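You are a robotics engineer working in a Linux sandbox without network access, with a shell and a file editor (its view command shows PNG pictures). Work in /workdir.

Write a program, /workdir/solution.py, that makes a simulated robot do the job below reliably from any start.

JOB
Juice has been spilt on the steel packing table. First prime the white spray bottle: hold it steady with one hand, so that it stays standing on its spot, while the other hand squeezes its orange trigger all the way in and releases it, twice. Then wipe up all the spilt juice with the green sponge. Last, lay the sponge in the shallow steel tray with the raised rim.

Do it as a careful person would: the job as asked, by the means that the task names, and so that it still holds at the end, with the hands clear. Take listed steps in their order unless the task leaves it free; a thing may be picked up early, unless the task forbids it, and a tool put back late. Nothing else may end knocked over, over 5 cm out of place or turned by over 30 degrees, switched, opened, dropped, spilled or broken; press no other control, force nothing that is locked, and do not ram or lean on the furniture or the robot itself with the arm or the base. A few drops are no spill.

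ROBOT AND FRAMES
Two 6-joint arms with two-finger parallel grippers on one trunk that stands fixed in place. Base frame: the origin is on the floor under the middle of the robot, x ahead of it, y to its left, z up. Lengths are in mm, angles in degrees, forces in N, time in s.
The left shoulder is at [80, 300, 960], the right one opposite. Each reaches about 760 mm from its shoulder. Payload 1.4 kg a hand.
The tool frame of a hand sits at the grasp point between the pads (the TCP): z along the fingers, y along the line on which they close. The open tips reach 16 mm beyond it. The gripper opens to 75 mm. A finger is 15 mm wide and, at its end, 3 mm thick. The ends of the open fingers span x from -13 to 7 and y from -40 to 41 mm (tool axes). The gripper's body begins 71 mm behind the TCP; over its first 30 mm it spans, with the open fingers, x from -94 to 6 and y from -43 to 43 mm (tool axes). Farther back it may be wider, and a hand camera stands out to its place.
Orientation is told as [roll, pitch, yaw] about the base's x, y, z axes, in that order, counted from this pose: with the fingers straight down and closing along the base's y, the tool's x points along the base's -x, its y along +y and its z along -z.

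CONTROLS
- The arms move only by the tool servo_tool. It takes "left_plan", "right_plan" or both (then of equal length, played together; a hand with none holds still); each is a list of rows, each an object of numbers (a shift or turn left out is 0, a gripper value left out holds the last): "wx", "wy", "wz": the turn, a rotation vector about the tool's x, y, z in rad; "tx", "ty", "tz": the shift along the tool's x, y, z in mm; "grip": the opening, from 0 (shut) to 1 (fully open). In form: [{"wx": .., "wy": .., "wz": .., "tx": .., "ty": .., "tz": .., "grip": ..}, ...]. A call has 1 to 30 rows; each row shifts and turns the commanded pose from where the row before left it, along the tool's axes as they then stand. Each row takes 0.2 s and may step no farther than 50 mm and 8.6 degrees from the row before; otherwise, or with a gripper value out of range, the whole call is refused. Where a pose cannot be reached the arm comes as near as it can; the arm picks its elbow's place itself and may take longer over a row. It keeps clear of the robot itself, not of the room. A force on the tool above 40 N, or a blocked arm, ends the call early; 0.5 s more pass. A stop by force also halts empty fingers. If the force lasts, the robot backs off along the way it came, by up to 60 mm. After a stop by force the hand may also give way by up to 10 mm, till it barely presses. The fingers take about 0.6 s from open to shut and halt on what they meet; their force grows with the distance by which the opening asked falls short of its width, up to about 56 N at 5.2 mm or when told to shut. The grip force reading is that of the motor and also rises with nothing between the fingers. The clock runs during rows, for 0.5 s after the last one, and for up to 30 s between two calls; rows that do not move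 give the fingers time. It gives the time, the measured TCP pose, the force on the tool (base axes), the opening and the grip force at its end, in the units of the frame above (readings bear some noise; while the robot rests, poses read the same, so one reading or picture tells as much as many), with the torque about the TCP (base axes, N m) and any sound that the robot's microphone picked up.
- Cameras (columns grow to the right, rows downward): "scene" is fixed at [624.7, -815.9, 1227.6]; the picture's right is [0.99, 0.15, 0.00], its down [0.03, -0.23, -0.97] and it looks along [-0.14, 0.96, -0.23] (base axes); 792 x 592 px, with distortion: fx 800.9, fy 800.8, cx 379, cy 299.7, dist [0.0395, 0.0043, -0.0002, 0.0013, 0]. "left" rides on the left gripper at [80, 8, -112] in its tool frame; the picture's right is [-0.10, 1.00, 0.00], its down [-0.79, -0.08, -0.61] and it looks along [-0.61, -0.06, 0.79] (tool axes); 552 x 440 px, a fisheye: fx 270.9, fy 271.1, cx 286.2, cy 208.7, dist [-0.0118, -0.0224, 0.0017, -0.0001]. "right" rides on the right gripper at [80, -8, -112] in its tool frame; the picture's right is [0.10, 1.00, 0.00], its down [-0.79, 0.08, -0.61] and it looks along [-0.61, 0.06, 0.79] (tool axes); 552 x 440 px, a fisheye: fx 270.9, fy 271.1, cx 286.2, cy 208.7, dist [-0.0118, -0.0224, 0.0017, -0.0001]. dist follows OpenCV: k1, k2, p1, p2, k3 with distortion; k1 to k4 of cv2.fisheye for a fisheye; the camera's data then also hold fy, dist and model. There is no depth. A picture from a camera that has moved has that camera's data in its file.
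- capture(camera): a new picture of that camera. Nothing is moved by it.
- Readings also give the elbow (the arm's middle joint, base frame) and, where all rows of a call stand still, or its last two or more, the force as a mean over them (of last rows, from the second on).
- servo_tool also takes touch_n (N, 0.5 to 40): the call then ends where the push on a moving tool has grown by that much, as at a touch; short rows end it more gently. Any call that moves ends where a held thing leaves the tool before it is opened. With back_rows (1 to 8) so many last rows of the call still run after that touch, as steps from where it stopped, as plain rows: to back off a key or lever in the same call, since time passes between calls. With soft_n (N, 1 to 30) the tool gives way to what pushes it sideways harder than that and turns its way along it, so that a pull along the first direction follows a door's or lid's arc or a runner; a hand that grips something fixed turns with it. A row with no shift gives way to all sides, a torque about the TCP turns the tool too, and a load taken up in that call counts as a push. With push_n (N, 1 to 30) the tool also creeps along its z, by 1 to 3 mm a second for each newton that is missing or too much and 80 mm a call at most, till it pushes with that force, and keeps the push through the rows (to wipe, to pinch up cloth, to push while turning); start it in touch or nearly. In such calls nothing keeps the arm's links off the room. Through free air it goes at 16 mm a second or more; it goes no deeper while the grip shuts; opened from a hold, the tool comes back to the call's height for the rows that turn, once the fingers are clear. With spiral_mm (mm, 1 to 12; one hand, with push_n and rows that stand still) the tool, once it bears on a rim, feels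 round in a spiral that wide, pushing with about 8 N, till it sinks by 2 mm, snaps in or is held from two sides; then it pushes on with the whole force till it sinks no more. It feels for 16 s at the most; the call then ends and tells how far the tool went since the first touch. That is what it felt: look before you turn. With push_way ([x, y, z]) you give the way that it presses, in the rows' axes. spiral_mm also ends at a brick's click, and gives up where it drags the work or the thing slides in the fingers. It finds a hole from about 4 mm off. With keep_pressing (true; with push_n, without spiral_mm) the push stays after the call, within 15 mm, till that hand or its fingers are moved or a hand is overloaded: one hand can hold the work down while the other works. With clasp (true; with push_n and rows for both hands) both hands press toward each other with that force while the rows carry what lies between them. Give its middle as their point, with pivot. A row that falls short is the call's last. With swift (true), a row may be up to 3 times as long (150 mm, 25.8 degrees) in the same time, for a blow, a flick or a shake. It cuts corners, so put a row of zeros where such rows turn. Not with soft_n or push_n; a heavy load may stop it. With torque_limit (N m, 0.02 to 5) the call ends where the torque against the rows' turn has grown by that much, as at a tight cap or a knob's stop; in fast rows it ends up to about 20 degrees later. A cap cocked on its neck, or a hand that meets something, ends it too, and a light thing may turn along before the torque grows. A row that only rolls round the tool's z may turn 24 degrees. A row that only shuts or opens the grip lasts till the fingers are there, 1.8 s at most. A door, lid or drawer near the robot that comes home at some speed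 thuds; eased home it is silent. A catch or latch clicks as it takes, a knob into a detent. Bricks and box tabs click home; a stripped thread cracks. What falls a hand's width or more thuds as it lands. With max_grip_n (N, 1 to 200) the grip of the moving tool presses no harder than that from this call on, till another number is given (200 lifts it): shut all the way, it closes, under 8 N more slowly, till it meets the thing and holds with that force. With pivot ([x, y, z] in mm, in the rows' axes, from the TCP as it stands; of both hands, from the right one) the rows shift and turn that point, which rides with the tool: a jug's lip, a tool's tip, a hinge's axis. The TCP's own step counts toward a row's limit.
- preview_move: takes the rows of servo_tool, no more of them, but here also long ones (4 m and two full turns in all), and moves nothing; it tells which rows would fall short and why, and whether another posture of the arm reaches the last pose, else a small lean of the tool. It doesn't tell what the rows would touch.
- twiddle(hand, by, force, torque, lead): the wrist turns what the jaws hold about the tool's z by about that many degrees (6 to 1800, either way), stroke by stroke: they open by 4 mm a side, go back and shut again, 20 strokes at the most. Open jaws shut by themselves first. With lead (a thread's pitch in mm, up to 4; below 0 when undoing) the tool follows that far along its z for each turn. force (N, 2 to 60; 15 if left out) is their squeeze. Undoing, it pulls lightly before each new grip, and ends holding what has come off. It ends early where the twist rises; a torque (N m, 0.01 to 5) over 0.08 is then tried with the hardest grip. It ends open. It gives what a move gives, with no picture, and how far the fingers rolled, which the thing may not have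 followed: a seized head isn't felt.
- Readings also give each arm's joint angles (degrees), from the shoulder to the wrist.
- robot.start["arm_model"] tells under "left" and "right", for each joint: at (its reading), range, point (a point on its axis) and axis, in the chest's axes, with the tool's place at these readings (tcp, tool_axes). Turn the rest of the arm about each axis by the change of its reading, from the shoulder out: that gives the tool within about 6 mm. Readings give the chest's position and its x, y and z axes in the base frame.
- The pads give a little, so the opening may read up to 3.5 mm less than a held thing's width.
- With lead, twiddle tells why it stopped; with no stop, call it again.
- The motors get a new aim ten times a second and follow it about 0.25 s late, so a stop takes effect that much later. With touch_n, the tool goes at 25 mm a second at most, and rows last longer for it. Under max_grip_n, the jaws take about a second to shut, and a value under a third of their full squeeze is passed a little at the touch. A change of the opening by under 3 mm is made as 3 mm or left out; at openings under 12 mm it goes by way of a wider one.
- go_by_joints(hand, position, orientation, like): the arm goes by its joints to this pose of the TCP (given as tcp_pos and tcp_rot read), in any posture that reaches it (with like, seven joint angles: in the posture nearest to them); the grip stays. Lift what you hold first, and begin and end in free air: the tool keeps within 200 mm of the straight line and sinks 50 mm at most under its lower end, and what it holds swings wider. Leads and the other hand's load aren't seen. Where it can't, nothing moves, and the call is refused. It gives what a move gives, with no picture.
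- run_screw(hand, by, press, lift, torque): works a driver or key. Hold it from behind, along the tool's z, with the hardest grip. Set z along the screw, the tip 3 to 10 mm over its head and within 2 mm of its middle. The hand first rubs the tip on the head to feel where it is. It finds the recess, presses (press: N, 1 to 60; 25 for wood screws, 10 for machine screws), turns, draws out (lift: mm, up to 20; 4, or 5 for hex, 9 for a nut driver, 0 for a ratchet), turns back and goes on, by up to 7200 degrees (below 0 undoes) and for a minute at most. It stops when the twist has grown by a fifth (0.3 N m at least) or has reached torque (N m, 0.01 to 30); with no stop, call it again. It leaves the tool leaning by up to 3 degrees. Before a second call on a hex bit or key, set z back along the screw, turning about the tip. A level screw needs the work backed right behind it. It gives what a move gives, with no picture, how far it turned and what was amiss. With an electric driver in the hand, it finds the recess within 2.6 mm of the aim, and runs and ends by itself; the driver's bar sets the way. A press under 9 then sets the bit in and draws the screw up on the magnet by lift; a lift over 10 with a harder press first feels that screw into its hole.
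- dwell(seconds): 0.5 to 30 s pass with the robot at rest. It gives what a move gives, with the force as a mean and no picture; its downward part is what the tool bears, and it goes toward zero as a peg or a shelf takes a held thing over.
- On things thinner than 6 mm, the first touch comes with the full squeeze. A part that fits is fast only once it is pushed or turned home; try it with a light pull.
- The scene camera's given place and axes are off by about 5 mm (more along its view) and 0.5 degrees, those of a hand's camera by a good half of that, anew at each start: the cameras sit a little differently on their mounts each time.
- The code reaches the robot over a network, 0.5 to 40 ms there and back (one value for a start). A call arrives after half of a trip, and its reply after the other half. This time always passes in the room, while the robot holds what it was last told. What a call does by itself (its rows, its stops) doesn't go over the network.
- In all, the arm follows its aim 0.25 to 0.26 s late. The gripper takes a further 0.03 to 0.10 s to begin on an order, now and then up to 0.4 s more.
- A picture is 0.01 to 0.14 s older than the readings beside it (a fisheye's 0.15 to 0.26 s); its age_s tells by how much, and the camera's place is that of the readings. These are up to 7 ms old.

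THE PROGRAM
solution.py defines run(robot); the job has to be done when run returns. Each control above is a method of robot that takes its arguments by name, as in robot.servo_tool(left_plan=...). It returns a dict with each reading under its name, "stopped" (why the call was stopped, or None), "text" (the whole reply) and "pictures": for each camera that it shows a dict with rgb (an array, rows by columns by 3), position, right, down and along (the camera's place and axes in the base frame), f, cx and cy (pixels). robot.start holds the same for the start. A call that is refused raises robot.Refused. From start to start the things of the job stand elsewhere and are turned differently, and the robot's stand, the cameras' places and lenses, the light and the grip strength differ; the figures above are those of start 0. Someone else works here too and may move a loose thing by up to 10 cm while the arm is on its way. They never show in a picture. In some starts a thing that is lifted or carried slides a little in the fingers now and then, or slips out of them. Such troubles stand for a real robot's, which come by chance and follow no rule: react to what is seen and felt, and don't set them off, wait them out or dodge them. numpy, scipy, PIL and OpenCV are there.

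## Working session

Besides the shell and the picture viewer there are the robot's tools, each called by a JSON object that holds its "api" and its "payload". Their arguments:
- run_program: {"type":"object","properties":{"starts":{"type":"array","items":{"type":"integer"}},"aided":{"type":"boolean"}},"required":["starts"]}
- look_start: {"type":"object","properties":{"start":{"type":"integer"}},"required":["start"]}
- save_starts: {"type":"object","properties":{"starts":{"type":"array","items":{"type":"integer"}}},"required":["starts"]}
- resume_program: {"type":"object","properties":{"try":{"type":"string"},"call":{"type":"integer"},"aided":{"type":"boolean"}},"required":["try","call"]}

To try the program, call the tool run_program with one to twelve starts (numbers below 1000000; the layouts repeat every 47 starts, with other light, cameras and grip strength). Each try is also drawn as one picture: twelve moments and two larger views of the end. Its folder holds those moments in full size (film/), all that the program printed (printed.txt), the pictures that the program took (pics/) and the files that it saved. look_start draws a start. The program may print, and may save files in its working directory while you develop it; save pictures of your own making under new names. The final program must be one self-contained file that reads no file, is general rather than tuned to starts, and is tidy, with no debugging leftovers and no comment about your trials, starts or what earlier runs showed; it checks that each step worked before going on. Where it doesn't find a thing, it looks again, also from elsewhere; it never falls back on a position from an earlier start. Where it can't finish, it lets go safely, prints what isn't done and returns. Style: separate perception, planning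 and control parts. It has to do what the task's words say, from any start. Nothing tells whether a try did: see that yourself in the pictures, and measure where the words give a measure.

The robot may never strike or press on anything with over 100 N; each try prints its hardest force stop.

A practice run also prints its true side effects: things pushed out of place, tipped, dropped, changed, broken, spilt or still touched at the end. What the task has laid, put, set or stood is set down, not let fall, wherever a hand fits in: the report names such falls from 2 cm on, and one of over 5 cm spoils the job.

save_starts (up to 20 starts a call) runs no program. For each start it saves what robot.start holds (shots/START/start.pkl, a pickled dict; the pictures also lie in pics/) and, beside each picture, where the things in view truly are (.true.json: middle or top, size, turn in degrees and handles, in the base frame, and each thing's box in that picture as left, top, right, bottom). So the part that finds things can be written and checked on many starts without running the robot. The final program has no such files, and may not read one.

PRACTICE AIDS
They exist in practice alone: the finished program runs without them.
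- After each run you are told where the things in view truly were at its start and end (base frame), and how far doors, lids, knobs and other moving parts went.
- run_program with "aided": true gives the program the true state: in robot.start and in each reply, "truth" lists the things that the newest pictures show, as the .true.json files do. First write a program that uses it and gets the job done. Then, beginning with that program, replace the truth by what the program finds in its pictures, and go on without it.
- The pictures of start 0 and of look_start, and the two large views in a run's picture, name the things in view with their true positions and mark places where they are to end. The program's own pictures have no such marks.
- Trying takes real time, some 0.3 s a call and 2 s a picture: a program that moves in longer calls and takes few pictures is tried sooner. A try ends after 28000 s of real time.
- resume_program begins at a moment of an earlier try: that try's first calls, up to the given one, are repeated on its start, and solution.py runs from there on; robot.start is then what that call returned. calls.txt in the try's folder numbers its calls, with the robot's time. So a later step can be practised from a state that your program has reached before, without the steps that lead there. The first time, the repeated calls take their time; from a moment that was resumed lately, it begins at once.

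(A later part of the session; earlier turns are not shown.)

```bash
cd /workdir && wc -l src/*.py dev/*.py && cat src/a_geometry.py src/b_shapes.py
```

```text
   166 src/a_geometry.py
   162 src/b_shapes.py
   257 src/c_vision.py
   331 src/d_find.py
   403 src/e_plan.py
    86 src/f_control.py
   301 src/g_job.py
    21 dev/armerr.py
    33 dev/e1.py
    24 dev/e2.py
    26 dev/e3.py
    28 dev/e4.py
    35 dev/e5.py
    38 dev/fing.py
    10 dev/lag.py
    36 dev/lib.py
    23 dev/logger.py
     8 dev/moves.py
    92 dev/plan0.py
    19 dev/prior.py
    55 dev/shape.py
    11 dev/summ.py
    15 dev/t1.py
    11 dev/t2.py
    22 dev/t3.py
    16 dev/t4.py
     5 dev/t5.py
    10 dev/t6.py
    14 dev/t7.py
    10 dev/t8.py
    18 dev/t9.py
    53 dev/util.py
  2339 total
import math
from collections import namedtuple
from functools import lru_cache, partial

import cv2
import numpy as np
from scipy import ndimage
from scipy.spatial import ConvexHull
from scipy.spatial.distance import cdist
from scipy.spatial.transform import Rotation

# =============================================================================
# GEOMETRY: poses and the arms' kinematics (mm; poses are 4 x 4 matrices)
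# =============================================================================

UP = np.array([0.0, 0.0, 1.0])
HANDS = ("left", "right")
SIDE = {"left": 1.0, "right": -1.0}
OTHER = {"left": "right", "right": "left"}
FINGERS_DOWN = np.diag([-1.0, 1.0, -1.0])
FULL_OPENING, FINGER_TIP = 75.0, 16.0

TURRET_X, TURRET_Y, SHOULDER_Z, SHOULDER_OUT = 60.0, 300.0, 960.0, 20.0
UPPER_ARM, FOREARM, WRIST_LINK = 264.0, math.hypot(245.0, 60.0), 74.0
FOREARM_CRANK = math.atan2(60.0, 245.0)
WRIST_IN_TOOL = np.array([-44.0, 0.0, -166.5])
JOINT_LOW = np.radians([-148.0, -88.0, 2.0, -88.0, 2.0, -118.0])
JOINT_HIGH = np.radians([173.0, 118.0, 175.0, 88.0, 178.0, 118.0])


def pose(rotation=np.eye(3), position=(0.0, 0.0, 0.0)):
    result = np.zeros(np.broadcast_shapes(np.shape(rotation)[:-2], np.shape(position)[:-1]) + (4, 4))
    result[..., :3, :3], result[..., :3, 3], result[..., 3, 3] = rotation, position, 1.0
    return result


def stacked(*values):
    return np.stack(np.broadcast_arrays(*values), -1).astype(float)


def lattice(*axes):
    return np.stack(np.meshgrid(*axes), -1).reshape(-1, len(axes)).astype(float)


def shift(x=0.0, y=0.0, z=0.0):
    return pose(position=stacked(x, y, z))


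def inverse(frame):
    return pose(frame[:3, :3].T, -frame[:3, :3].T @ frame[:3, 3])


def apply(frame, points):
    """The points moved by a pose, or by each of several poses."""
    position = frame[:3, 3] if frame.ndim == 2 else frame[..., None, :3, 3]
    return np.asarray(points, float) @ np.swapaxes(frame[..., :3, :3], -1, -2) + position


def turn(vector):
    return Rotation.from_rotvec(vector).as_matrix()


def turn_vector(rotation):
    return Rotation.from_matrix(rotation).as_rotvec()


def unit(vector):
    vector = np.asarray(vector, float)
    return vector / np.maximum(np.linalg.norm(vector, axis=-1, keepdims=True), 1e-9)


def wrap(degrees, period=360.0):
    return (degrees + period / 2) % period - period / 2


def upright(x, y, z, yaw):
    """The pose of a thing that stands at x, y, z with its x axis at the bearing yaw."""
    return pose(turn(stacked(0, 0, np.radians(yaw))), stacked(x, y, z))


def bearing(vector):
    return math.degrees(math.atan2(vector[1], vector[0]))


def aim(azimuth, dip, roll=0.0):
    """Tool axes with the fingers toward azimuth, dip degrees below level, the camera beneath."""
    return Rotation.from_euler("ZYZ", stacked(azimuth, 90 + dip, roll), degrees=True).as_matrix()


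def gap(first, second):
    """How far two poses are apart, in mm and in degrees."""
    cosine = (np.trace(first[:3, :3].T @ second[:3, :3]) - 1) / 2
    return np.linalg.norm(first[:3, 3] - second[:3, 3]), math.degrees(math.acos(np.clip(cosine, -1, 1)))


def difference(first, second):
    """The shift and the turn (base axes, about its origin) that take the second pose to the first."""
    return np.r_[first[:3, 3] - second[:3, 3], turn_vector(first[:3, :3] @ second[:3, :3].T)]


def nudged(frame, change):
    return pose(turn(change[3:]) @ frame[:3, :3], frame[:3, 3] + change[:3])


def between(first, second, share):
    return nudged(first, share * difference(second, first))


def slope(function, point):
    value = function(point)
    return np.column_stack([(function(point + step) - value) / 1e-5 for step in 1e-5 * np.eye(len(point))])


def forward(hand, joints):
    """Tool poses and the points shoulder, elbow, wrist bend and wrist motor for joints (..., 6)."""
    side = SIDE[hand]
    q = np.moveaxis(np.asarray(joints, float), -1, 0)[..., None]
    azimuth = -side * q[0]
    out = np.concatenate([np.cos(azimuth), np.sin(azimuth), 0 * azimuth], -1)
    across = np.concatenate([-np.sin(azimuth), np.cos(azimuth), 0 * azimuth], -1)

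    def leaning(angle):
        return np.sin(angle) * out + np.cos(angle) * UP

    shoulder = np.array([TURRET_X, side * TURRET_Y, SHOULDER_Z]) + SHOULDER_OUT * out
    elbow = shoulder + UPPER_ARM * leaning(q[1])
    bend = elbow + FOREARM * leaning(q[1] + q[2] - FOREARM_CRANK)
    link, back = leaning(q[1] + q[2] + q[3]), leaning(q[1] + q[2] + q[3] - math.pi / 2)
    wrist = bend + WRIST_LINK * link
    swing, roll = side * (q[4] - math.pi / 2), -side * q[5]
    z = np.cos(swing) * link + np.sin(swing) * across
    level_y = np.cos(swing) * across - np.sin(swing) * link
    x = -np.cos(roll) * back + np.sin(roll) * level_y
    y = np.cos(roll) * level_y + np.sin(roll) * back
    tool = np.zeros(wrist.shape[:-1] + (4, 4))
    tool[..., :3, :3] = np.stack([x, y, z], -1)
    tool[..., :3, 3] = wrist - tool[..., :3, :3] @ WRIST_IN_TOOL
    tool[..., 3, 3] = 1.0
    return tool, np.stack([shoulder, elbow, bend, wrist + 62.0 * back], -2)


def solve(hand, tool, offsets=0.0):
    """Elbow-up joints for tool poses (..., 4, 4), the reach to spare (mm) and the least distance
    to a joint's limit (degrees), if the joints stand offsets beyond their readings."""
    side = SIDE[hand]
    x, z = tool[..., :3, 0], tool[..., :3, 2]
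    wrist = tool[..., :3, 3] + tool[..., :3, :3] @ WRIST_IN_TOOL - [TURRET_X, side * TURRET_Y, SHOULDER_Z]
    azimuth = np.arctan2(wrist[..., 1], wrist[..., 0])
    cos, sin = np.cos(azimuth), np.sin(azimuth)
    pitch = (np.arctan2(z[..., 0] * cos + z[..., 1] * sin, z[..., 2]) + 1.0) % (2 * math.pi) - 1.0
    swing = np.arcsin(np.clip(z[..., 1] * cos - z[..., 0] * sin, -1, 1))
    x_out, x_across = x[..., 0] * cos + x[..., 1] * sin, x[..., 1] * cos - x[..., 0] * sin
    x_link = x_out * np.sin(pitch) + x[..., 2] * np.cos(pitch)
    roll = np.arctan2(x_across * np.cos(swing) - x_link * np.sin(swing),
                      x_out * np.cos(pitch) - x[..., 2] * np.sin(pitch))
    out = np.hypot(wrist[..., 0], wrist[..., 1]) - SHOULDER_OUT - WRIST_LINK * np.sin(pitch)
    high = wrist[..., 2] - WRIST_LINK * np.cos(pitch)
    span = np.hypot(out, high)
    fold = np.arccos(np.clip((span ** 2 - UPPER_ARM ** 2 - FOREARM ** 2) / (2 * UPPER_ARM * FOREARM), -1, 1))
    lift = np.arctan2(out, high) - np.arctan2(FOREARM * np.sin(fold), UPPER_ARM + FOREARM * np.cos(fold))
    elbow = fold + FOREARM_CRANK
    joints = np.stack([-side * azimuth, lift, elbow, pitch - lift - elbow,
                       math.pi / 2 + side * swing, -side * roll], -1)
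    room = np.degrees(np.minimum(joints - offsets - JOINT_LOW, JOINT_HIGH - joints + offsets).min(-1))
    return joints, UPPER_ARM + FOREARM - span, room


# =============================================================================
# SHAPES: the things and the hand, each in its own frame
# =============================================================================

TABLE_Z = 900.0
WORK_X, WORK_Y = (260.0, 960.0), (-520.0, 420.0)

# The bottle's x axis points along its nozzle. Rows: height, half width, half thickness.
BOTTLE_PROFILE = np.array([(0, 45, 21.5), (6, 53.7, 29.6), (96, 53.7, 29.6), (110, 50.4, 27.4), (125, 42.8, 24.5),
                           (174, 16.7, 15.6), (182, 14.2, 14.2), (207, 14.2, 14.2)], float)
NECK_RADIUS, COLLAR_RADIUS = 14.2, 16.7
TRIGGER_PIVOT = np.array([35.0, 0.0, 248.0])
TRIGGER_TRAVEL, TRIGGER_STROKE = 20.0, 12.0
SPONGE_SIZE = np.array([89.0, 59.0, 32.0])
TRAY_SIZE, TRAY_FLOOR = np.array([212.0, 162.0, 22.0]), 2.0


class Part:
    """A convex piece of one colour."""

    def __init__(self, colour, corners):
        hull = ConvexHull(np.asarray(corners, float))
        self.colour = colour
        self.corners = hull.points[hull.vertices]
        self.faces = np.unique(hull.equations.round(5), axis=0)

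    def moved(self, frame):
        return Part(self.colour, apply(frame, self.corners))

    def entry(self, origin, rays):
        """Where rays from origin enter the piece, in ray lengths; infinite if they miss it."""
        rate = rays @ self.faces[:, :3].T
        length = -(self.faces[:, :3] @ origin + self.faces[:, 3]) / np.where(np.abs(rate) < 1e-9, 1e-9, rate)
        near = np.where(rate <= -1e-9, length, -np.inf).max(1)
        far = np.where(rate > -1e-9, length, np.inf).min(1)
        return np.where((near < far) & (far > 0), near, np.inf)


def oval(z, half_x, half_y, squareness=2.0, count=32):
    angle = np.linspace(0, 2 * math.pi, count, endpoint=False)
    cos, sin = np.cos(angle), np.sin(angle)
    radius = (np.abs(cos) ** squareness + np.abs(sin) ** squareness) ** (-1 / squareness)
    return np.column_stack([half_x * radius * cos, half_y * radius * sin, np.full(count, float(z))])


def bottle_section(z, count=32):
    half_x, half_y = (np.interp(z, BOTTLE_PROFILE[:, 0], BOTTLE_PROFILE[:, i]) for i in (1, 2))
    return oval(z, half_x, half_y, np.interp(z, (100, 180), (2.6, 2.1)), count)


def drum(colour, radius, low, high):
    return Part(colour, np.vstack([oval(z, radius, radius) for z in (low, high)]))


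def slab(colour, side_view, half_width):
    return Part(colour, [(x, y, z) for x, z in side_view for y in (-half_width, half_width)])


def block(colour, low, high):
    return Part(colour, [(x, y, z) for x in (low[0], high[0]) for y in (low[1], high[1]) for z in (low[2], high[2])])


def rounded(part, radius):
    """The part grown by radius, with its edges bevelled."""
    return Part(part.colour, (part.corners[:, None] + radius * np.vstack([np.eye(3), -np.eye(3)])).reshape(-1, 3))


BOTTLE_FIXED = [
    Part("white", np.vstack([bottle_section(z) for z in BOTTLE_PROFILE[:6, 0]])),
    drum("white", NECK_RADIUS, 170, 207),
    rounded(slab("white", [(-19.3, 238.4), (43, 251.3), (40.6, 266.7), (-22.4, 262.8), (-27.7, 260.2)], 9.4), 3),
    rounded(slab("white", [(-19.3, 238.4), (-27.7, 260.2), (-37.5, 232.2), (-36.3, 228.2)], 9.4), 3),
    drum("orange", COLLAR_RADIUS, 207, 224.7),
    drum("orange", 10.9, 224.7, 236),
    rounded(block("orange", (44, -6.6, 251.8), (56.8, 6.6, 265)), 1.5),
]
TRIGGER = [rounded(slab("orange", [(34.1, 243.2), (39.5, 243), (46.2, 218.9), (40.4, 219.6)], 5.7), 1.5),
           rounded(slab("orange", [(46.2, 218.9), (40.4, 219.6), (42.6, 201), (39.8, 200.8)], 5.7), 1.5)]
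BOTTLE = BOTTLE_FIXED + TRIGGER
WHITE_PARTS, ORANGE_PARTS = slice(0, 4), slice(4, None)

SPONGE = [rounded(block("green", (-41.4, -26.8, 4.5), (41.4, 26.8, 29.2)), 3)]

# Points on the surfaces of the things that are carried.
SKIN = {"bottle": np.vstack([bottle_section(z, 12) for z in (5, 30, 60, 95, 120, 145, 165, 180, 195)]
                            + [oval(z, COLLAR_RADIUS, COLLAR_RADIUS, count=12) for z in (207, 224)]
                            + [lattice((-40, -20, 0, 20, 45), (-12, 12), (235, 268))]
                            + [lattice((46,), (-7, 7), (199, 210, 222)), lattice((-38,), (-12, 12), (225,))]),
        "sponge": lattice(np.linspace(-0.5, 0.5, 7), np.linspace(-0.5, 0.5, 5), (0, 1)) * SPONGE_SIZE}


def rim_line(half_x, half_y, radius, z):
    """Points on the four corners and four sides of a rounded rectangle (8, n, 3) and their outward directions."""
    centres = np.array([(1, 1, 0), (-1, 1, 0), (-1, -1, 0), (1, -1, 0)]) * (half_x - radius, half_y - radius, 0) + z * UP
    share = np.linspace(0, 1, 24)[:, None]
    cores, angles = [], []
    for index, (centre, following) in enumerate(zip(centres, np.roll(centres, -1, 0))):
        cores += [centre + 0 * share, centre + share * (following - centre)]
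        angles += [(index + share) * math.pi / 2, (index + 1 + 0 * share) * math.pi / 2]
    outward = np.concatenate([np.cos(angles), np.sin(angles), 0 * np.array(angles)], -1)
    return np.array(cores) + radius * outward, outward


TRAY = [block("light", side * np.array(corner), TRAY_SIZE * (side / 2, side / 2, 1))
        for corner in ((91, -81, 0), (-106, 66, 0)) for side in (-1, 1)]
TRAY_RIM, TRAY_RIM_OUTWARD = rim_line(TRAY_SIZE[0] / 2 - 5, TRAY_SIZE[1] / 2 - 5, 24.0, TRAY_SIZE[2])

# The bag sealer beside the bottle; its x axis runs from the hinge to the raised handle.
SEALER = [
    block("blue", (-221, -56, 0), (105, 12, 31)),
    block("blue", (-221, -56, 31), (-151, -9, 74.5)),
    block("blue", (-221, -12, 31), (-204, 12, 74.5)),
    slab("blue", [(-174, 31), (104, 143.5), (95, 162), (-181, 52)], 11.3),
    rounded(slab("dark", [(113, 179), (185, 209), (180, 220), (107, 188.5)], 4.6), 6),
]

SEALER_LINK = [slab("blue", [(95, 162), (104, 143.5), (122, 180), (108, 192)], 8)]

# The open fingers in the tool frame, from three cross sections each.
FINGER_SECTIONS = [[(5, 38, 17), (5, 40.3, 17), (-3.3, 37.7, 13.8)],
                   [(6.4, 37.7, -12), (6.4, 44, -12), (-18.6, 37.7, -0.8)],
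                   [(8.5, 37.7, -54), (8.5, 58.8, -54), (-36.2, 37.7, -27.1)]]
OPEN_FINGERS = [Part("dark", np.array(first + second) * (1, side, 1))
                for side in (-1, 1) for first, second in zip(FINGER_SECTIONS, FINGER_SECTIONS[1:])]


def finger_balls():
    """Balls (x, y, z, radius) that fill both shut fingers, in the tool frame."""
    balls = []
    for side in (-1, 1):
        for z, edge, fin in [(14, 5, -6), (6, 6, -13), (-5, 7, -21), (-18, 9, -30), (-32, 11, -41),
                             (-45, 12, -58), (-59, 13, -92)]:
            radius = max(2.5, 1.5 + 0.155 * (16 - z))
            count = max(2, math.ceil((edge - fin - 2 * radius) / max(1.5 * radius, 7)) + 1)
            balls += [(x, side * radius, z, radius) for x in np.linspace(edge - radius, fin + radius, count)]
    return balls


HAND_BALLS = np.array(finger_balls()
                      + [(x, y, -78, 12) for x in np.linspace(-84, -4, 5) for y in np.linspace(-33, 33, 4)]
                      + [(-44, 0, z, 31) for z in (-105, -130, -155, -175)] + [(-82, 0, -98, 18)]
                      + [(x, 0, -122, 8) for x in (0, 20, 40, 60)] + [(88, 0, -121, 21)], float)
FINGERS = slice(0, len(finger_balls()))
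BEHIND_FINGERS = slice(FINGERS.stop, None)


def hand_balls(tool, opening):
    """Centres (..., n, 3) and radii (n) of balls that fill fingers, palm and camera."""
    centres = apply(tool, HAND_BALLS[:, :3])
    half = np.asarray(opening, float)[..., None, None] / 2 * np.sign(HAND_BALLS[FINGERS, 1:2])
    centres[..., FINGERS, :] += half * tool[..., None, :3, 1]
    return centres, HAND_BALLS[:, 3]


def arm_balls(hand, joints, opening):
    """The hand's balls, and those of the wrist and the forearm."""
    tool, points = forward(hand, joints)
    centres, radii = hand_balls(tool, opening)
    elbow, bend, motor = points[..., 1:2, :], points[..., 2:3, :], points[..., 3:4, :]
    forearm = bend + (elbow - bend) * np.linspace(0, 1, 6)[:, None]
    return np.concatenate([centres, motor, forearm], -2), np.r_[radii, 42, 40, 36, 36, 36, 36, 45]
```

```bash
cd /workdir && cat src/c_vision.py src/d_find.py
```

```text
# =============================================================================
# PERCEPTION
# =============================================================================

class View:
    """One picture of a hand's fisheye camera, the camera's pose and what the robot hides in it."""

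    def __init__(self, picture):
        self.rgb = np.ascontiguousarray(np.asarray(picture["rgb"])[..., :3])
        self.size = np.array(self.rgb.shape[1::-1])
        self.focal = np.array([picture["f"], picture["fy"]], float)
        self.centre = np.array([picture["cx"], picture["cy"]], float)
        self.lens = np.asarray(picture["dist"], float)[:4]
        axes = np.column_stack([picture["right"], picture["down"], picture["along"]])
        self.frame = pose(Rotation.from_matrix(axes).as_matrix(), picture["position"])
        rows, columns = np.indices(self.rgb.shape[:2])
        self.hidden = (np.hypot(columns - self.centre[0], rows - self.centre[1]) > 1.03 * self.focal[0]).astype(np.uint8)
        self.colours = colour_maps(self.rgb)

    @property
    def eye(self):
        return self.frame[:3, 3]

    def project(self, points):
        local = (np.asarray(points, float) - self.eye) @ self.frame[:3, :3]
        radius = np.hypot(local[..., 0], local[..., 1]) + 1e-9
        angle = np.minimum(np.arctan2(radius, local[..., 2]), 1.6)
        bent = angle * np.polyval(np.r_[self.lens[::-1], 1.0], angle * angle)
        return local[..., :2] * (bent / radius)[..., None] * self.focal + self.centre

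    def rays(self, pixels):
        flat = ((np.asarray(pixels, float) - self.centre) / self.focal).reshape(-1, 1, 2)
        flat = cv2.fisheye.undistortPoints(flat, np.eye(3), self.lens)
        return unit(np.column_stack([flat[:, 0], np.ones(len(flat))])) @ self.frame[:3, :3].T

    def on_level(self, pixels, z):
        """Where the pixels' rays meet the level plane at z; far away for rays that do not descend."""
        rays = self.rays(pixels)
        return self.eye + rays * ((z - self.eye[2]) / np.minimum(rays[:, 2], -1e-4))[:, None]

    def shows(self, pixels):
        return sample(self.hidden, pixels, cv2.INTER_NEAREST, outside=1) == 0

    def hide(self, centres, radii):
        """Marks the balls' images as hidden."""
        offsets = centres - self.eye
        distance = np.linalg.norm(offsets, axis=1)
        ahead = (offsets @ self.frame[:3, 2] > 0.3 * distance) & (distance > radii + 40)
        if not ahead.any():
            return
        first = unit(np.cross(offsets[ahead], self.frame[:3, 0]))
        second = unit(np.cross(offsets[ahead], first))
        ring = oval(0, 1, 1, count=12)
        rims = ring[:, 0, None] * first[:, None] + ring[:, 1, None] * second[:, None]
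        for rim in self.project(centres[ahead, None] + radii[ahead, None, None] * rims):
            cv2.fillPoly(self.hidden, [rim.round().astype(np.int32)], 1)


def sample(image, pixels, how=cv2.INTER_LINEAR, outside=None):
    """The image's values at pixels (..., 2)."""
    pixels = np.asarray(pixels, np.float32)
    if pixels.size == 0:
        return np.zeros(pixels.shape[:-1] + image.shape[2:], image.dtype)
    grid = np.ascontiguousarray(pixels.reshape((-1,) + pixels.shape[-2:]))
    border = cv2.BORDER_REPLICATE if outside is None else cv2.BORDER_CONSTANT
    values = cv2.remap(image, grid, None, how, borderMode=border, borderValue=outside or 0)
    return values.reshape(pixels.shape[:-1] + image.shape[2:])


def colour_maps(rgb):
    """How much each pixel has of each named colour, with the camera's cast taken out."""
    image = cv2.GaussianBlur(rgb.astype(np.float32), (0, 0), 0.7)
    top, bottom = image.max(2), image.min(2)
    grey = (top > 50) & (top < 240) & (top - bottom < 0.3 * top)
    if grey.sum() > 500:
        shares = image[grey] / image[grey].mean(1, keepdims=True)
        image /= np.median(shares, axis=0)
    red, green, blue = np.moveaxis(image, -1, 0)
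    light = image.mean(2)
    return {"orange": (2 * red - 1.5 * green - 0.5 * blue) / (red + 60),
            "green": (2 * green - 1.4 * red - 0.6 * blue) / (green + 30) - np.maximum(blue - green, 0) / 15,
            "blue": (blue - red) / (blue + 30) - np.maximum(green - blue, 0) / 40,
            "white": np.log(blue + 40),
            "dark": -0.6 * np.log(image.max(2) + 40),
            "light": np.log(light + 20)}


# ----- the room's straight edges tell how a camera is truly turned -----

def straight_edges(view):
    """Straight edges in a picture, as the rays through their two ends."""
    focal, half = 0.9 * view.focal[0], (0.75 * view.size).astype(int)
    x, y = np.meshgrid(np.arange(-half[0], half[0]), np.arange(-half[1], half[1]))
    pixels = view.project(apply(view.frame, np.dstack([x, y, np.full(x.shape, focal)])))
    grey = cv2.createCLAHE(2.0, (4, 4)).apply(cv2.cvtColor(view.rgb, cv2.COLOR_RGB2GRAY))
    found = cv2.createLineSegmentDetector().detect(sample(grey, pixels))[0]
    if found is None:
        return np.zeros((0, 2, 3))
    ends = found.reshape(-1, 2, 2) - half
    ends = unit(np.dstack([ends, np.full(ends.shape[:2], focal)])) @ view.frame[:3, :3].T
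    along = ends[:, :1] + np.linspace(0.05, 0.95, 7)[:, None] * (ends[:, 1:] - ends[:, :1])
    seen = view.shows(view.project(view.eye + along)).mean(1) > 0.7
    return ends[seen & (np.linalg.norm(ends[:, 0] - ends[:, 1], axis=1) * view.focal[0] > 12)]


def square_up(view, doubt):
    """The turn (a rotation vector) that lines the picture's edges up with the room's axes, and its
    information matrix. doubt is how far off the camera may be about each axis, in degrees."""
    ends = straight_edges(view)
    if len(ends) < 8:
        return np.zeros(3), np.zeros((3, 3))
    length = np.linalg.norm(ends[:, 0] - ends[:, 1], axis=1) * view.focal[0]
    normal, middle = unit(np.cross(ends[:, 0], ends[:, 1])), unit(ends.sum(1))
    noise = np.hypot(0.003, 0.45 / length)[:, None]
    prior = np.diag(1 / np.radians(np.broadcast_to(doubt, 3)) ** 2)

    def misfit(axes):
        lever = np.sqrt(np.maximum(1 - (middle @ axes) ** 2, 0.05))
        return normal @ axes / lever, lever

    steps = [np.radians(np.linspace(-2, 2, 15) * d) for d in np.broadcast_to(doubt, 3)]
    tries = np.stack(np.meshgrid(*steps), -1).reshape(-1, 3)
    error = np.abs(misfit(turn(-tries))[0]).min(-1)
    support = np.exp(-0.5 * error ** 2 / (noise[:, 0] ** 2 + 0.012 ** 2)) @ np.sqrt(length / 30)
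    vector = tries[np.argmax(support - 0.5 * (tries @ prior * tries).sum(1))]
    information = np.zeros((3, 3))
    for slack in (0.012, 0.008, 0.005, 0.003, 0.0, 0.0, 0.0):
        axes = turn(-vector)
        error, lever = misfit(axes)
        weight = np.exp(-0.5 * error ** 2 / (4 * noise ** 2 + slack ** 2)) / noise ** 2
        weight *= np.abs(error) <= np.abs(error).min(1, keepdims=True)
        slope = np.cross(normal[:, None], axes.T[None]) / lever[..., None]
        information = np.einsum("ea,eai,eaj->ij", weight, slope, slope)
        pull = np.einsum("ea,eai->i", weight * error, slope) + prior @ vector
        vector = vector - np.linalg.solve(information + prior, pull)
    return vector, information


# ----- fitting a shape's outline to the pictures -----

def outline(parts, eye, spacing, screens=()):
    """Points on the visible outlines of the parts as seen from eye, the outward direction at each
    and the index of its part. Screens are further parts that may hide them."""
    points, outward, owner = [], [], []
    for index, part in enumerate(parts):
        sight = unit(part.corners.mean(0) - eye)
        first = unit(np.cross(sight, (0.1, 0.2, 1.0)))
        rays = part.corners - eye
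        flat = rays @ np.column_stack([first, np.cross(sight, first)]) / np.maximum(rays @ sight, 1.0)[:, None]
        ring = part.corners[cv2.convexHull(flat.astype(np.float32) * 1000, returnPoints=False)[:, 0]]
        edges = np.roll(ring, -1, 0) - ring
        normals = np.cross(edges, unit(ring - eye))
        ends = np.r_[0, np.cumsum(np.linalg.norm(normals, axis=1))]
        marks = np.arange(spacing / 2, ends[-1], spacing)
        edge = np.searchsorted(ends, marks) - 1
        points.append(ring[edge] + edges[edge] * ((marks - ends[edge]) / np.diff(ends)[edge])[:, None])
        side = np.sign(((points[-1] - part.corners.mean(0)) * normals[edge]).sum(1))
        outward.append(unit(normals[edge]) * side[:, None])
        owner.append(np.full(len(marks), index))
    points, outward, owner = np.vstack(points), np.vstack(outward), np.concatenate(owner)
    colours = np.array([part.colour for part in parts])[owner]
    keep = np.ones(len(points), bool)
    for index, part in enumerate(parts):
        covered = part.entry(eye, points - outward - eye) < 0.995
        merged = np.isfinite(part.entry(eye, points + 1.5 * outward - eye)) & (
            (colours == part.colour) | (colours == "white"))
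        keep &= (owner == index) | ~(covered | merged)
    for screen, frame in screens:
        origin = apply(frame, eye)
        keep &= screen.entry(origin, apply(frame, points) - origin) > 1
    return points[keep], outward[keep], owner[keep]


def nearest_edges(view, pixels, normals, colours, reach):
    """For each outline point, how far along its normal its colour ends, and how sharply."""
    steps = np.arange(-reach - 1, reach + 1.01, 0.5)
    lines = pixels[:, None] + steps[:, None] * normals[:, None]
    profile = np.zeros(lines.shape[:2], np.float32)
    for colour in set(colours):
        profile[colours == colour] = sample(view.colours[colour], lines[colours == colour])
    drop = (profile[:, :-4] - profile[:, 4:]) * view.shows(lines[:, 2:-2])
    steps = steps[2:-2]
    peak = (drop[:, 1:-1] >= drop[:, :-2]) & (drop[:, 1:-1] > drop[:, 2:])
    merit = np.where(peak, np.minimum(drop[:, 1:-1], 0.3) * np.exp(-0.8 * (steps[1:-1] / reach) ** 2), 0)
    row, best = np.arange(len(drop)), merit.argmax(1) + 1
    before, at, after = drop[row, best - 1], drop[row, best], drop[row, best + 1]
    offset = steps[best] + np.clip(0.25 * (before - after) / np.minimum(before - 2 * at + after, -1e-6), -0.5, 0.5)
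    return offset, np.where(merit.max(1) > 0, at, 0)


class Sighting:
    """A shape fitted to a picture: its pose, that pose's covariance, and for each of its parts how
    many outline points the picture shows and how many of them lie on an edge."""

    def __init__(self, frame, covariance, shown, matched):
        self.frame, self.covariance, self.shown, self.matched = frame, covariance, shown, matched

    def share(self, parts=slice(None), least=20):
        return self.matched[parts].sum() / max(self.shown[parts].sum(), least)


def doubt_about(view, frame, thing=(20, 20, 0, 0, 0, 15), camera=(5, 0.3)):
    """The covariance of a thing's pose as seen from a camera, if the thing may be off so far along and
    about the base's axes, and the camera so far in place and turn (mm, degrees)."""
    lever = np.eye(6)
    lever[:3, 3:] = np.cross(np.eye(3), frame[:3, 3] - view.eye).T
    camera = np.repeat([camera[0], math.radians(camera[1])], 3)
    return lever * camera ** 2 @ lever.T + np.diag(np.r_[thing[:3], np.radians(thing[3:])] ** 2)


def fit(view, parts, guess, doubt, reaches=(8, 6, 4, 3, 2, 2), screens=()):
    """Lays a shape's outline on the edges of a picture, from a guess with the covariance doubt.
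    Screens are pairs of a part and its pose that may hide the shape."""
    colours = np.array([part.colour for part in parts])
    names = np.unique(colours)
    prior = np.eye(6 + len(names)) / 0.4 ** 2
    prior[:6, :6] = np.linalg.inv(doubt)
    state = np.zeros(len(prior))
    for reach in reaches:
        frame = nudged(guess, state[:6])
        eye = apply(inverse(frame), view.eye)
        spacing = np.clip(2.5 * np.linalg.norm(eye - parts[-1].corners[0]) / view.focal[0], 1.5, 5.0)
        points, outward, owner = outline(parts, eye, spacing, [(s, inverse(f) @ frame) for s, f in screens])
        points, outward = apply(frame, points), outward @ frame[:3, :3].T
        seen = view.shows(view.project(points))
        points, outward, owner = points[seen], outward[seen], owner[seen]
        pixels = view.project(points)
        tangent = unit(view.project(points + 0.1 * np.cross(outward, unit(points - view.eye))) - pixels)
        normals = unit(view.project(points + 0.1 * outward) - pixels)
        normals = unit(normals - tangent * (normals * tangent).sum(1, keepdims=True))
        offset, sharpness = nearest_edges(view, pixels, normals, colours[owner], reach)
        rate = np.column_stack([((view.project(points + 0.1 * axis) - pixels) * normals).sum(1) * 10
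                                for axis in np.eye(3)])
        swell = (colours[owner][:, None] == names).astype(float)
        slope = np.hstack([rate, np.cross(points - frame[:3, 3], rate), swell])
        error, weight = offset - swell @ state[6:], np.clip((sharpness - 0.02) / 0.06, 0, 1)
        step = np.zeros(len(state))
        for scale in (reach, 0.5 * reach, 0.3 * reach, 0.3 * reach):
            trust = 0.5 * weight / (1 + ((error - slope @ step) / max(scale, 0.8)) ** 2) ** 2
            information = slope.T * trust @ slope + prior
            step = np.linalg.solve(information, slope.T @ (trust * error) - prior @ state)
        state += step
    close = np.abs(error - slope @ step) < np.maximum(0.8 * np.linalg.norm(rate, axis=1), 1.0)
    matched = np.bincount(owner, weight * close, len(parts))
    return Sighting(nudged(guess, state[:6]), np.linalg.inv(information)[:6, :6],
                    np.bincount(owner, minlength=len(parts)), matched)


def camera_mount(picture, tool):
    """The camera's pose on its hand, from the look of the open fingers, and how well they fit."""
    view = View(picture)
    view.frame = inverse(tool) @ view.frame
    view.hidden[round(view.centre[1] + 0.17 * view.focal[1]):] = 1
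    doubt = doubt_about(view, pose(), np.zeros(6), (2.5, 0.3))
    fingers = fit(view, OPEN_FINGERS, pose(), doubt, (16, 12, 8, 6, 4, 3, 2))
    return inverse(fingers.frame) @ view.frame, fingers.share()


# ----- finding the things anywhere on the table -----

def table_grid(step, height=0.0):
    """Points (rows along y, columns along x) that cover the part of the table within reach."""
    x, y = np.meshgrid(np.arange(*WORK_X, step), np.arange(*WORK_Y, step))
    return np.dstack([x, y, np.full(x.shape, TABLE_Z + height)])


def colour_at(view, colour, points):
    """How much of a colour the picture has at points in space; nan where it does not show them."""
    pixels = view.project(points)
    return np.where(view.shows(pixels), sample(view.colours[colour], pixels), np.nan)


def peaks(score, apart, least, count):
    """Row and column of the highest local maxima of a map."""
    found = np.argwhere((score == ndimage.maximum_filter(score, 2 * apart + 1)) & (score > least))
    return [tuple(cell) for cell in found[np.argsort(-score[tuple(found.T)])[:count]]]


def rough_poses(view, parts, spot, yaws, shifts):
    """For each yaw, the shift from spot at which the outline best divides the colours: (merit, pose)."""
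< truncated lines 282-305 >
...ghting.share(ORANGE_PARTS, 18))


def search_bottle(view, screens):
    """Looks for the bearings of an orange collar on a white neck, then along them for the whole outline."""
    angles = np.radians(bearing(view.frame[:3, 2]) + np.arange(-70, 70, 0.25))
    sights = np.column_stack([np.cos(angles), np.sin(angles), 0 * angles])
    ranges = np.geomspace(110, 800, 70)
    foot = np.r_[view.eye[:2], TABLE_Z]
    grid, across = foot + ranges[:, None, None] * sights, np.cross(sights, UP)

    def orange(side, height):
        return np.nan_to_num(np.clip(colour_at(view, "orange", grid + side * across + height * UP), 0, 0.7))

    collar = np.max([orange(-7, height) + orange(7, height) for height in (211, 220, 229)], 0) / 2
    beside = np.minimum(orange(-26, 216), orange(26, 216))
    below = np.mean([orange(0, height) for height in (190, 160, 125)], 0)
    rough = []
    for index, in peaks(ndimage.gaussian_filter(collar - 0.5 * beside - below, 2.0).max(0), 12, 0.08, 5):
        shifts = lattice(ranges - 350, (-5, 0, 5), (-4, 4)) @ np.array([sights[index], across[index], UP])
        rough += rough_poses(view, BOTTLE, foot + 350 * sights[index], range(0, 360, 20), shifts)
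    return refined(view, BOTTLE, rough, 10, screens)


def search_by_colour(parts, height, yaws, span, view, screens):
    """Looks for a shape round the largest patches of its colour at that height above the table."""
    grid = table_grid(5.0, height)
    patch = ndimage.gaussian_filter((colour_at(view, parts[0].colour, grid) > 0.2).astype(float), 6.0)
    steps = np.arange(-span, span + 1, 6)
    rough = [entry for cell in peaks(patch, 16, 0.2, 2)
             for entry in rough_poses(view, parts, grid[cell] - height * UP, yaws, lattice(steps, steps, (0,)))]
    return refined(view, parts, rough, 3, screens)


Shape = namedtuple("Shape", "parts search rating")
SHAPES = {
    "bottle": Shape(BOTTLE, search_bottle, bottle_rating),
    "sponge": Shape(SPONGE, partial(search_by_colour, SPONGE, 20, range(0, 180, 15), 12),
                    lambda sighting: sighting.share(least=50) ** 2),
    "sealer": Shape(SEALER, partial(search_by_colour, SEALER, 40, range(0, 360, 90), 150),
                    lambda sighting: 1.1 * sighting.share(least=120)),
}


def rim_support(view, frame):
    """How well the picture's edges run along all sides and corners of the rim of a tray at frame."""
    outward = TRAY_RIM_OUTWARD @ frame[:3, :3].T
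    points = apply(frame, TRAY_RIM) + np.linspace(-7, 7, 8)[:, None, None, None] * outward
    across, along = (colour_at(view, "light", points + 1.5 * way) - colour_at(view, "light", points - 1.5 * way)
                     for way in (outward, np.cross(outward, UP)))
    agreement = np.nan_to_num((across ** 2 - along ** 2) / (across ** 2 + along ** 2 + 0.01 ** 2), nan=0.05)
    return np.sqrt(np.maximum(agreement.mean((0, 2)), 0)).mean() ** 2


def search_tray(view):
    """The support of the likeliest pose of the tray, and that pose."""
    step = 2.0
    grid = table_grid(step, TRAY_SIZE[2])
    along_y, along_x = np.nan_to_num(np.gradient(colour_at(view, "light", grid)))
    grain = (along_x + 1j * along_y) ** 2
    grain /= np.abs(grain) + 0.007 ** 2
    frames = []
    for yaw in range(0, 180, 3):
        spin = np.exp(1j * math.radians(yaw))
        points, outward = (field.reshape(-1, 3) @ (spin, 1j * spin, 0) for field in (TRAY_RIM, TRAY_RIM_OUTWARD))
        pattern = np.zeros((141, 141), complex)
        for out in (-6, -4, 0, 4, 6):
            cells = (points + out * outward) / step + (70.5 + 70.5j)
            np.add.at(pattern, (cells.imag.astype(int), cells.real.astype(int)), outward ** 2 / 5 / len(points))
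        match = sum(cv2.filter2D(np.float32(half(grain)), -1, np.float32(half(pattern))) for half in (np.real, np.imag))
        frames += [upright(*grid[cell][:2], TABLE_Z, yaw) for cell in peaks(match, 5, 0.1, 3)]
    return max(((rim_support(view, frame), frame) for frame in frames), key=lambda entry: entry[0], default=(0, None))


def search_spill(view):
    """The points of the largest orange patch that has bare steel all round it."""
    grid = table_grid(2.0)
    orange, light = colour_at(view, "orange", grid), colour_at(view, "light", grid)
    patches = ndimage.label(orange > 0.28)[0]
    sizes = np.bincount(patches.ravel())[1:]
    for label in np.argsort(-sizes)[:(sizes > 100).sum()] + 1:
        patch = patches == label
        away = ndimage.distance_transform_edt(~patch)
        ring = (away > 3) & (away < 8)
        steel = (np.abs(orange[ring]) < 0.22) & (np.abs(light[ring] - np.median(light[patch]) + 0.25) < 0.45)
        if steel.mean() > 0.85 and 0.33 < np.median(orange[patch]) < 0.7:
            return grid[patch]
    return np.zeros((0, 3))


def juice_near(view, spill, screens):
    """The points on or near the spill where the picture shows juice, and which of the spill's it shows."""
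    grid = table_grid(2.0)
    covered = view.hidden.copy()
    for part, frame in screens:
        cv2.fillConvexPoly(covered, cv2.convexHull(view.project(apply(frame, part.corners)).astype(np.int32)), 1)
    covered = cv2.dilate(covered, np.ones((7, 7), np.uint8))
    shown, shown_spill = (sample(covered, view.project(points), cv2.INTER_NEAREST, 1) == 0 for points in (grid, spill))
    pixels = view.project(grid)
    rises = []
    for colour, zero in (("orange", -0.5), ("light", 3.8)):
        level = sample(view.colours[colour], pixels)
        rises.append(level - zero - cv2.medianBlur(np.uint8(np.clip((level - zero) * 150, 0, 255)), 21) / 150)
    wet = shown & ((sample(view.colours["orange"], pixels) > 0.33) | (rises[0] > 0.07) & (rises[1] > -0.02))
    points = grid[ndimage.binary_opening(wet, np.ones((2, 2)))]
    return points[cdist(points, spill[::3]).min(1) < 14], shown_spill


# ----- keeping track of the arms and the things -----

class Estimate:
    """A Kalman filter over what the motors' readings miss (joint offsets, and a slip of the hand that
    changes with posture) and over the places of the things (x, y, yaw)."""

    OFFSETS = {"left": slice(0, 6), "right": slice(6, 12)}
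    SLIP = {"left": slice(12, 18), "right": slice(18, 24)}
    PLACE = {"bottle": slice(24, 27), "sponge": slice(27, 30), "sealer": slice(30, 33), "tray": slice(33, 36)}
    SLIP_SPREAD = np.repeat([3.5, math.radians(0.4)], 3)

    def __init__(self):
        self.state, self.covariance = np.zeros(36), np.eye(36)
        self.known, self.last_look = set(), {}
        for hand in HANDS:
            rest = solve(hand, pose(FINGERS_DOWN, (310, SIDE[hand] * TURRET_Y, 900)))[0]
            drift = slope(lambda offsets: forward(hand, rest + offsets)[0][:3, 3], np.zeros(6))
            information = np.diag(np.radians([1.5, 8, 2, 8, 6, 3]) ** -2.0) + drift.T @ drift / 4.0 ** 2
            self.state[self.OFFSETS[hand]] = np.radians([0, 0.5, 0.5, 0, 0, 0])
            self.covariance[self.OFFSETS[hand], self.OFFSETS[hand]] = np.linalg.inv(information)
            self.covariance[self.SLIP[hand], self.SLIP[hand]] = np.diag(self.SLIP_SPREAD ** 2)

    def offsets(self, hand):
        return self.state[self.OFFSETS[hand]]

    def tool(self, hand, joints, state=None):
        """The true pose of a hand whose motors read joints."""
        state = self.state if state is None else state
        return nudged(forward(hand, joints + state[self.OFFSETS[hand]])[0], state[self.SLIP[hand]])

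    def reading(self, hand, tool):
        """The pose that the motors read when the hand truly is at tool."""
        joints = solve(hand, nudged(tool, -self.state[self.SLIP[hand]]))[0]
        return forward(hand, joints - self.offsets(hand))[0]

    def place(self, name, state=None):
        x, y, yaw = (self.state if state is None else state)[self.PLACE[name]]
        return upright(x, y, TABLE_Z, yaw)

    def put(self, name, frame, spread=(50.0, 50.0, 30.0)):
        """Forgets where a thing was, and takes it to be near frame."""
        own = self.PLACE[name]
        self.state[own] = *frame[:2, 3], bearing(frame[:3, 0])
        self.covariance[own, :] = self.covariance[:, own] = 0
        self.covariance[own, own] = np.diag(np.square(spread))
        self.known.add(name)

    def move(self, name, frame, spread):
        """Takes a thing to have been moved to frame, give or take spread (mm and degrees)."""
        own = self.PLACE[name]
        self.state[own] = *frame[:2, 3], bearing(frame[:3, 0])
        self.covariance[own, own] += spread ** 2 * np.eye(3)

    def update(self, misfit, noise, gate=math.inf):
        """Takes in that misfit(state) is zero, unless that is more than gate deviations from what is known."""
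        value, rate = misfit(self.state), slope(misfit, self.state)
        weight = np.linalg.inv(rate @ self.covariance @ rate.T + noise)
        if value @ weight @ value > gate ** 2:
            return False
        gain = self.covariance @ rate.T @ weight
        self.state -= gain @ value
        self.covariance -= gain @ rate @ self.covariance
        self.covariance = (self.covariance + self.covariance.T) / 2
        return True

    def orient(self, hand, joints, view):
        """Takes in the straight edges of a new picture."""
        slip = self.SLIP[hand]
        kept = math.exp(-np.linalg.norm(joints - self.last_look.get(hand, joints)))
        self.state[slip] *= kept
        self.covariance[slip, :] *= kept
        self.covariance[:, slip] *= kept
        self.covariance[slip, slip] += np.diag((1.02 - kept ** 2) * self.SLIP_SPREAD ** 2)
        self.last_look[hand] = joints
        rate = slope(lambda state: difference(view.camera(state), view.frame)[3:], self.state)
        doubt = np.degrees(np.sqrt(np.diag(rate @ self.covariance @ rate.T)))
        vector, information = square_up(view, np.clip(1.5 * doubt, 0.7, 4.0))
        noise = np.linalg.inv(information + np.eye(3)) + math.radians(0.15) ** 2 * np.eye(3)
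        self.update(lambda state: difference(view.camera(state), view.frame)[3:] - vector, noise, 6.0)
        view.frame = view.camera()

    def observe(self, name, view, sighting):
        """Takes in a sighting of a thing; tells whether the thing stood where it was thought to."""
        seen = inverse(view.frame) @ sighting.frame
        if name == "sponge" and gap(self.place(name), sighting.frame)[1] > 90:
            seen = seen @ upright(0, 0, 0, 180)
        sight = np.r_[0.01 * (sighting.frame[:3, 3] - view.eye), 0, 0, 0]
        noise = 4 * sighting.covariance + np.outer(sight, sight) + np.diag([0.3, 0.3, 0.3, 0.003, 0.003, 0.01]) ** 2

        def misfit(state):
            return difference(self.place(name, state), view.camera(state) @ seen)

        stayed = name in self.known and self.update(misfit, noise, 5.0)
        if not stayed:
            self.put(name, view.frame @ seen)
            self.update(misfit, noise)
        view.frame = view.camera()
        return stayed


class Eyes:
    """Takes pictures with the hands' cameras and feeds what they show to the estimate."""

    FAIR, GOOD = 0.4, 0.58

    def __init__(self, arms):
        self.arms, self.estimate = arms, arms.estimate
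        self.mounts = {hand: [] for hand in HANDS}
        self.spill = np.zeros((0, 3))

    def look(self, hand):
        arms, joints = self.arms, self.arms.joints(hand)
        picture = arms.robot.capture(camera=hand)["pictures"][hand]
        if len(self.mounts[hand]) < 3 and arms.opening(hand) > FULL_OPENING - 1:
            self.mounts[hand].append(camera_mount(picture, arms.read_pose(hand)))
        view = View(picture)
        given = (inverse(arms.read_pose(hand)) @ view.frame, 0.4)
        mount = max(self.mounts[hand] + [given], key=lambda entry: entry[1])[0]
        view.camera = lambda state=None: self.estimate.tool(hand, joints, state) @ mount
        view.frame = view.camera()
        for arm in HANDS:
            centres, radii = arms.balls(arm)
            view.hide(centres, radii + (3 if arm == hand else 8))
        self.estimate.orient(hand, joints, view)
        return view

    def screens(self, name):
        return [(part, self.estimate.place(other)) for other in SHAPES
                if other != name and other in self.estimate.known for part in SHAPES[other].parts]

    def track(self, name, view):
        """Looks for a thing where it is thought to be; tells whether it is there."""
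        shape, guess = SHAPES[name], self.estimate.place(name)
        doubt = doubt_about(view, guess, (4, 4, 0, 0, 0, 5), (4, 0.25))
        first = np.clip(10 * view.focal[0] / np.linalg.norm(guess[:2, 3] - view.eye[:2]), 6, 20)
        sighting = fit(view, shape.parts, guess, doubt, np.geomspace(first, 2, 8).round(), self.screens(name))
        LOG("track", name, round(shape.rating(sighting), 2), sighting.shown.sum(), difference(sighting.frame, guess) * [1, 1, 1, 57, 57, 57])
        return shape.rating(sighting) > self.FAIR and self.estimate.observe(name, view, sighting)

    def find(self, name, views):
        """Looks for a thing anywhere in the pictures; tells whether it was found."""
        for view in views:
            view.frame = view.camera()
        return {"tray": self.find_tray, "spill": self.find_spill}.get(name, partial(self.find_shape, name))(views)

    def find_tray(self, views):
        support, frame = max(map(search_tray, views), key=lambda entry: entry[0])
        LOG("tray", support, frame[:2, 3], bearing(frame[:3, 0]))
        if support > 0.42:
            self.estimate.put("tray", frame)
        return support > 0.42

    def find_spill(self, views):
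        for points in sorted(map(search_spill, views), key=len, reverse=True):
            if len(points) and all(np.mean(colour_at(view, "orange", points) < 0.2) < 0.4 for view in views):
                self.spill = points
                LOG("spill", len(points), points.min(0), points.max(0))
                return True
        return False

    def find_shape(self, name, views):
        shape, screens = SHAPES[name], self.screens(name)
        choices = []
        for view in views:
            for found in sorted(shape.search(view, screens), key=shape.rating)[-4:]:
                sightings = [found if other is view else
                             fit(other, shape.parts, found.frame,
                                 9 * found.covariance + doubt_about(other, found.frame, (2, 2, 0, 0, 0, 3)), screens=screens)
                             for other in views]
                choices.append(sorted(zip(map(shape.rating, sightings), views, sightings), key=lambda entry: -entry[0]))
        best = max(choices, key=lambda choice: sum(entry[0] for entry in choice), default=[])
        good = [entry for entry in best if entry[0] > self.GOOD]
        LOG("find", name, [round(entry[0], 2) for entry in best])
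        for _, view, sighting in good:
            self.estimate.observe(name, view, sighting)
        return bool(good)
```

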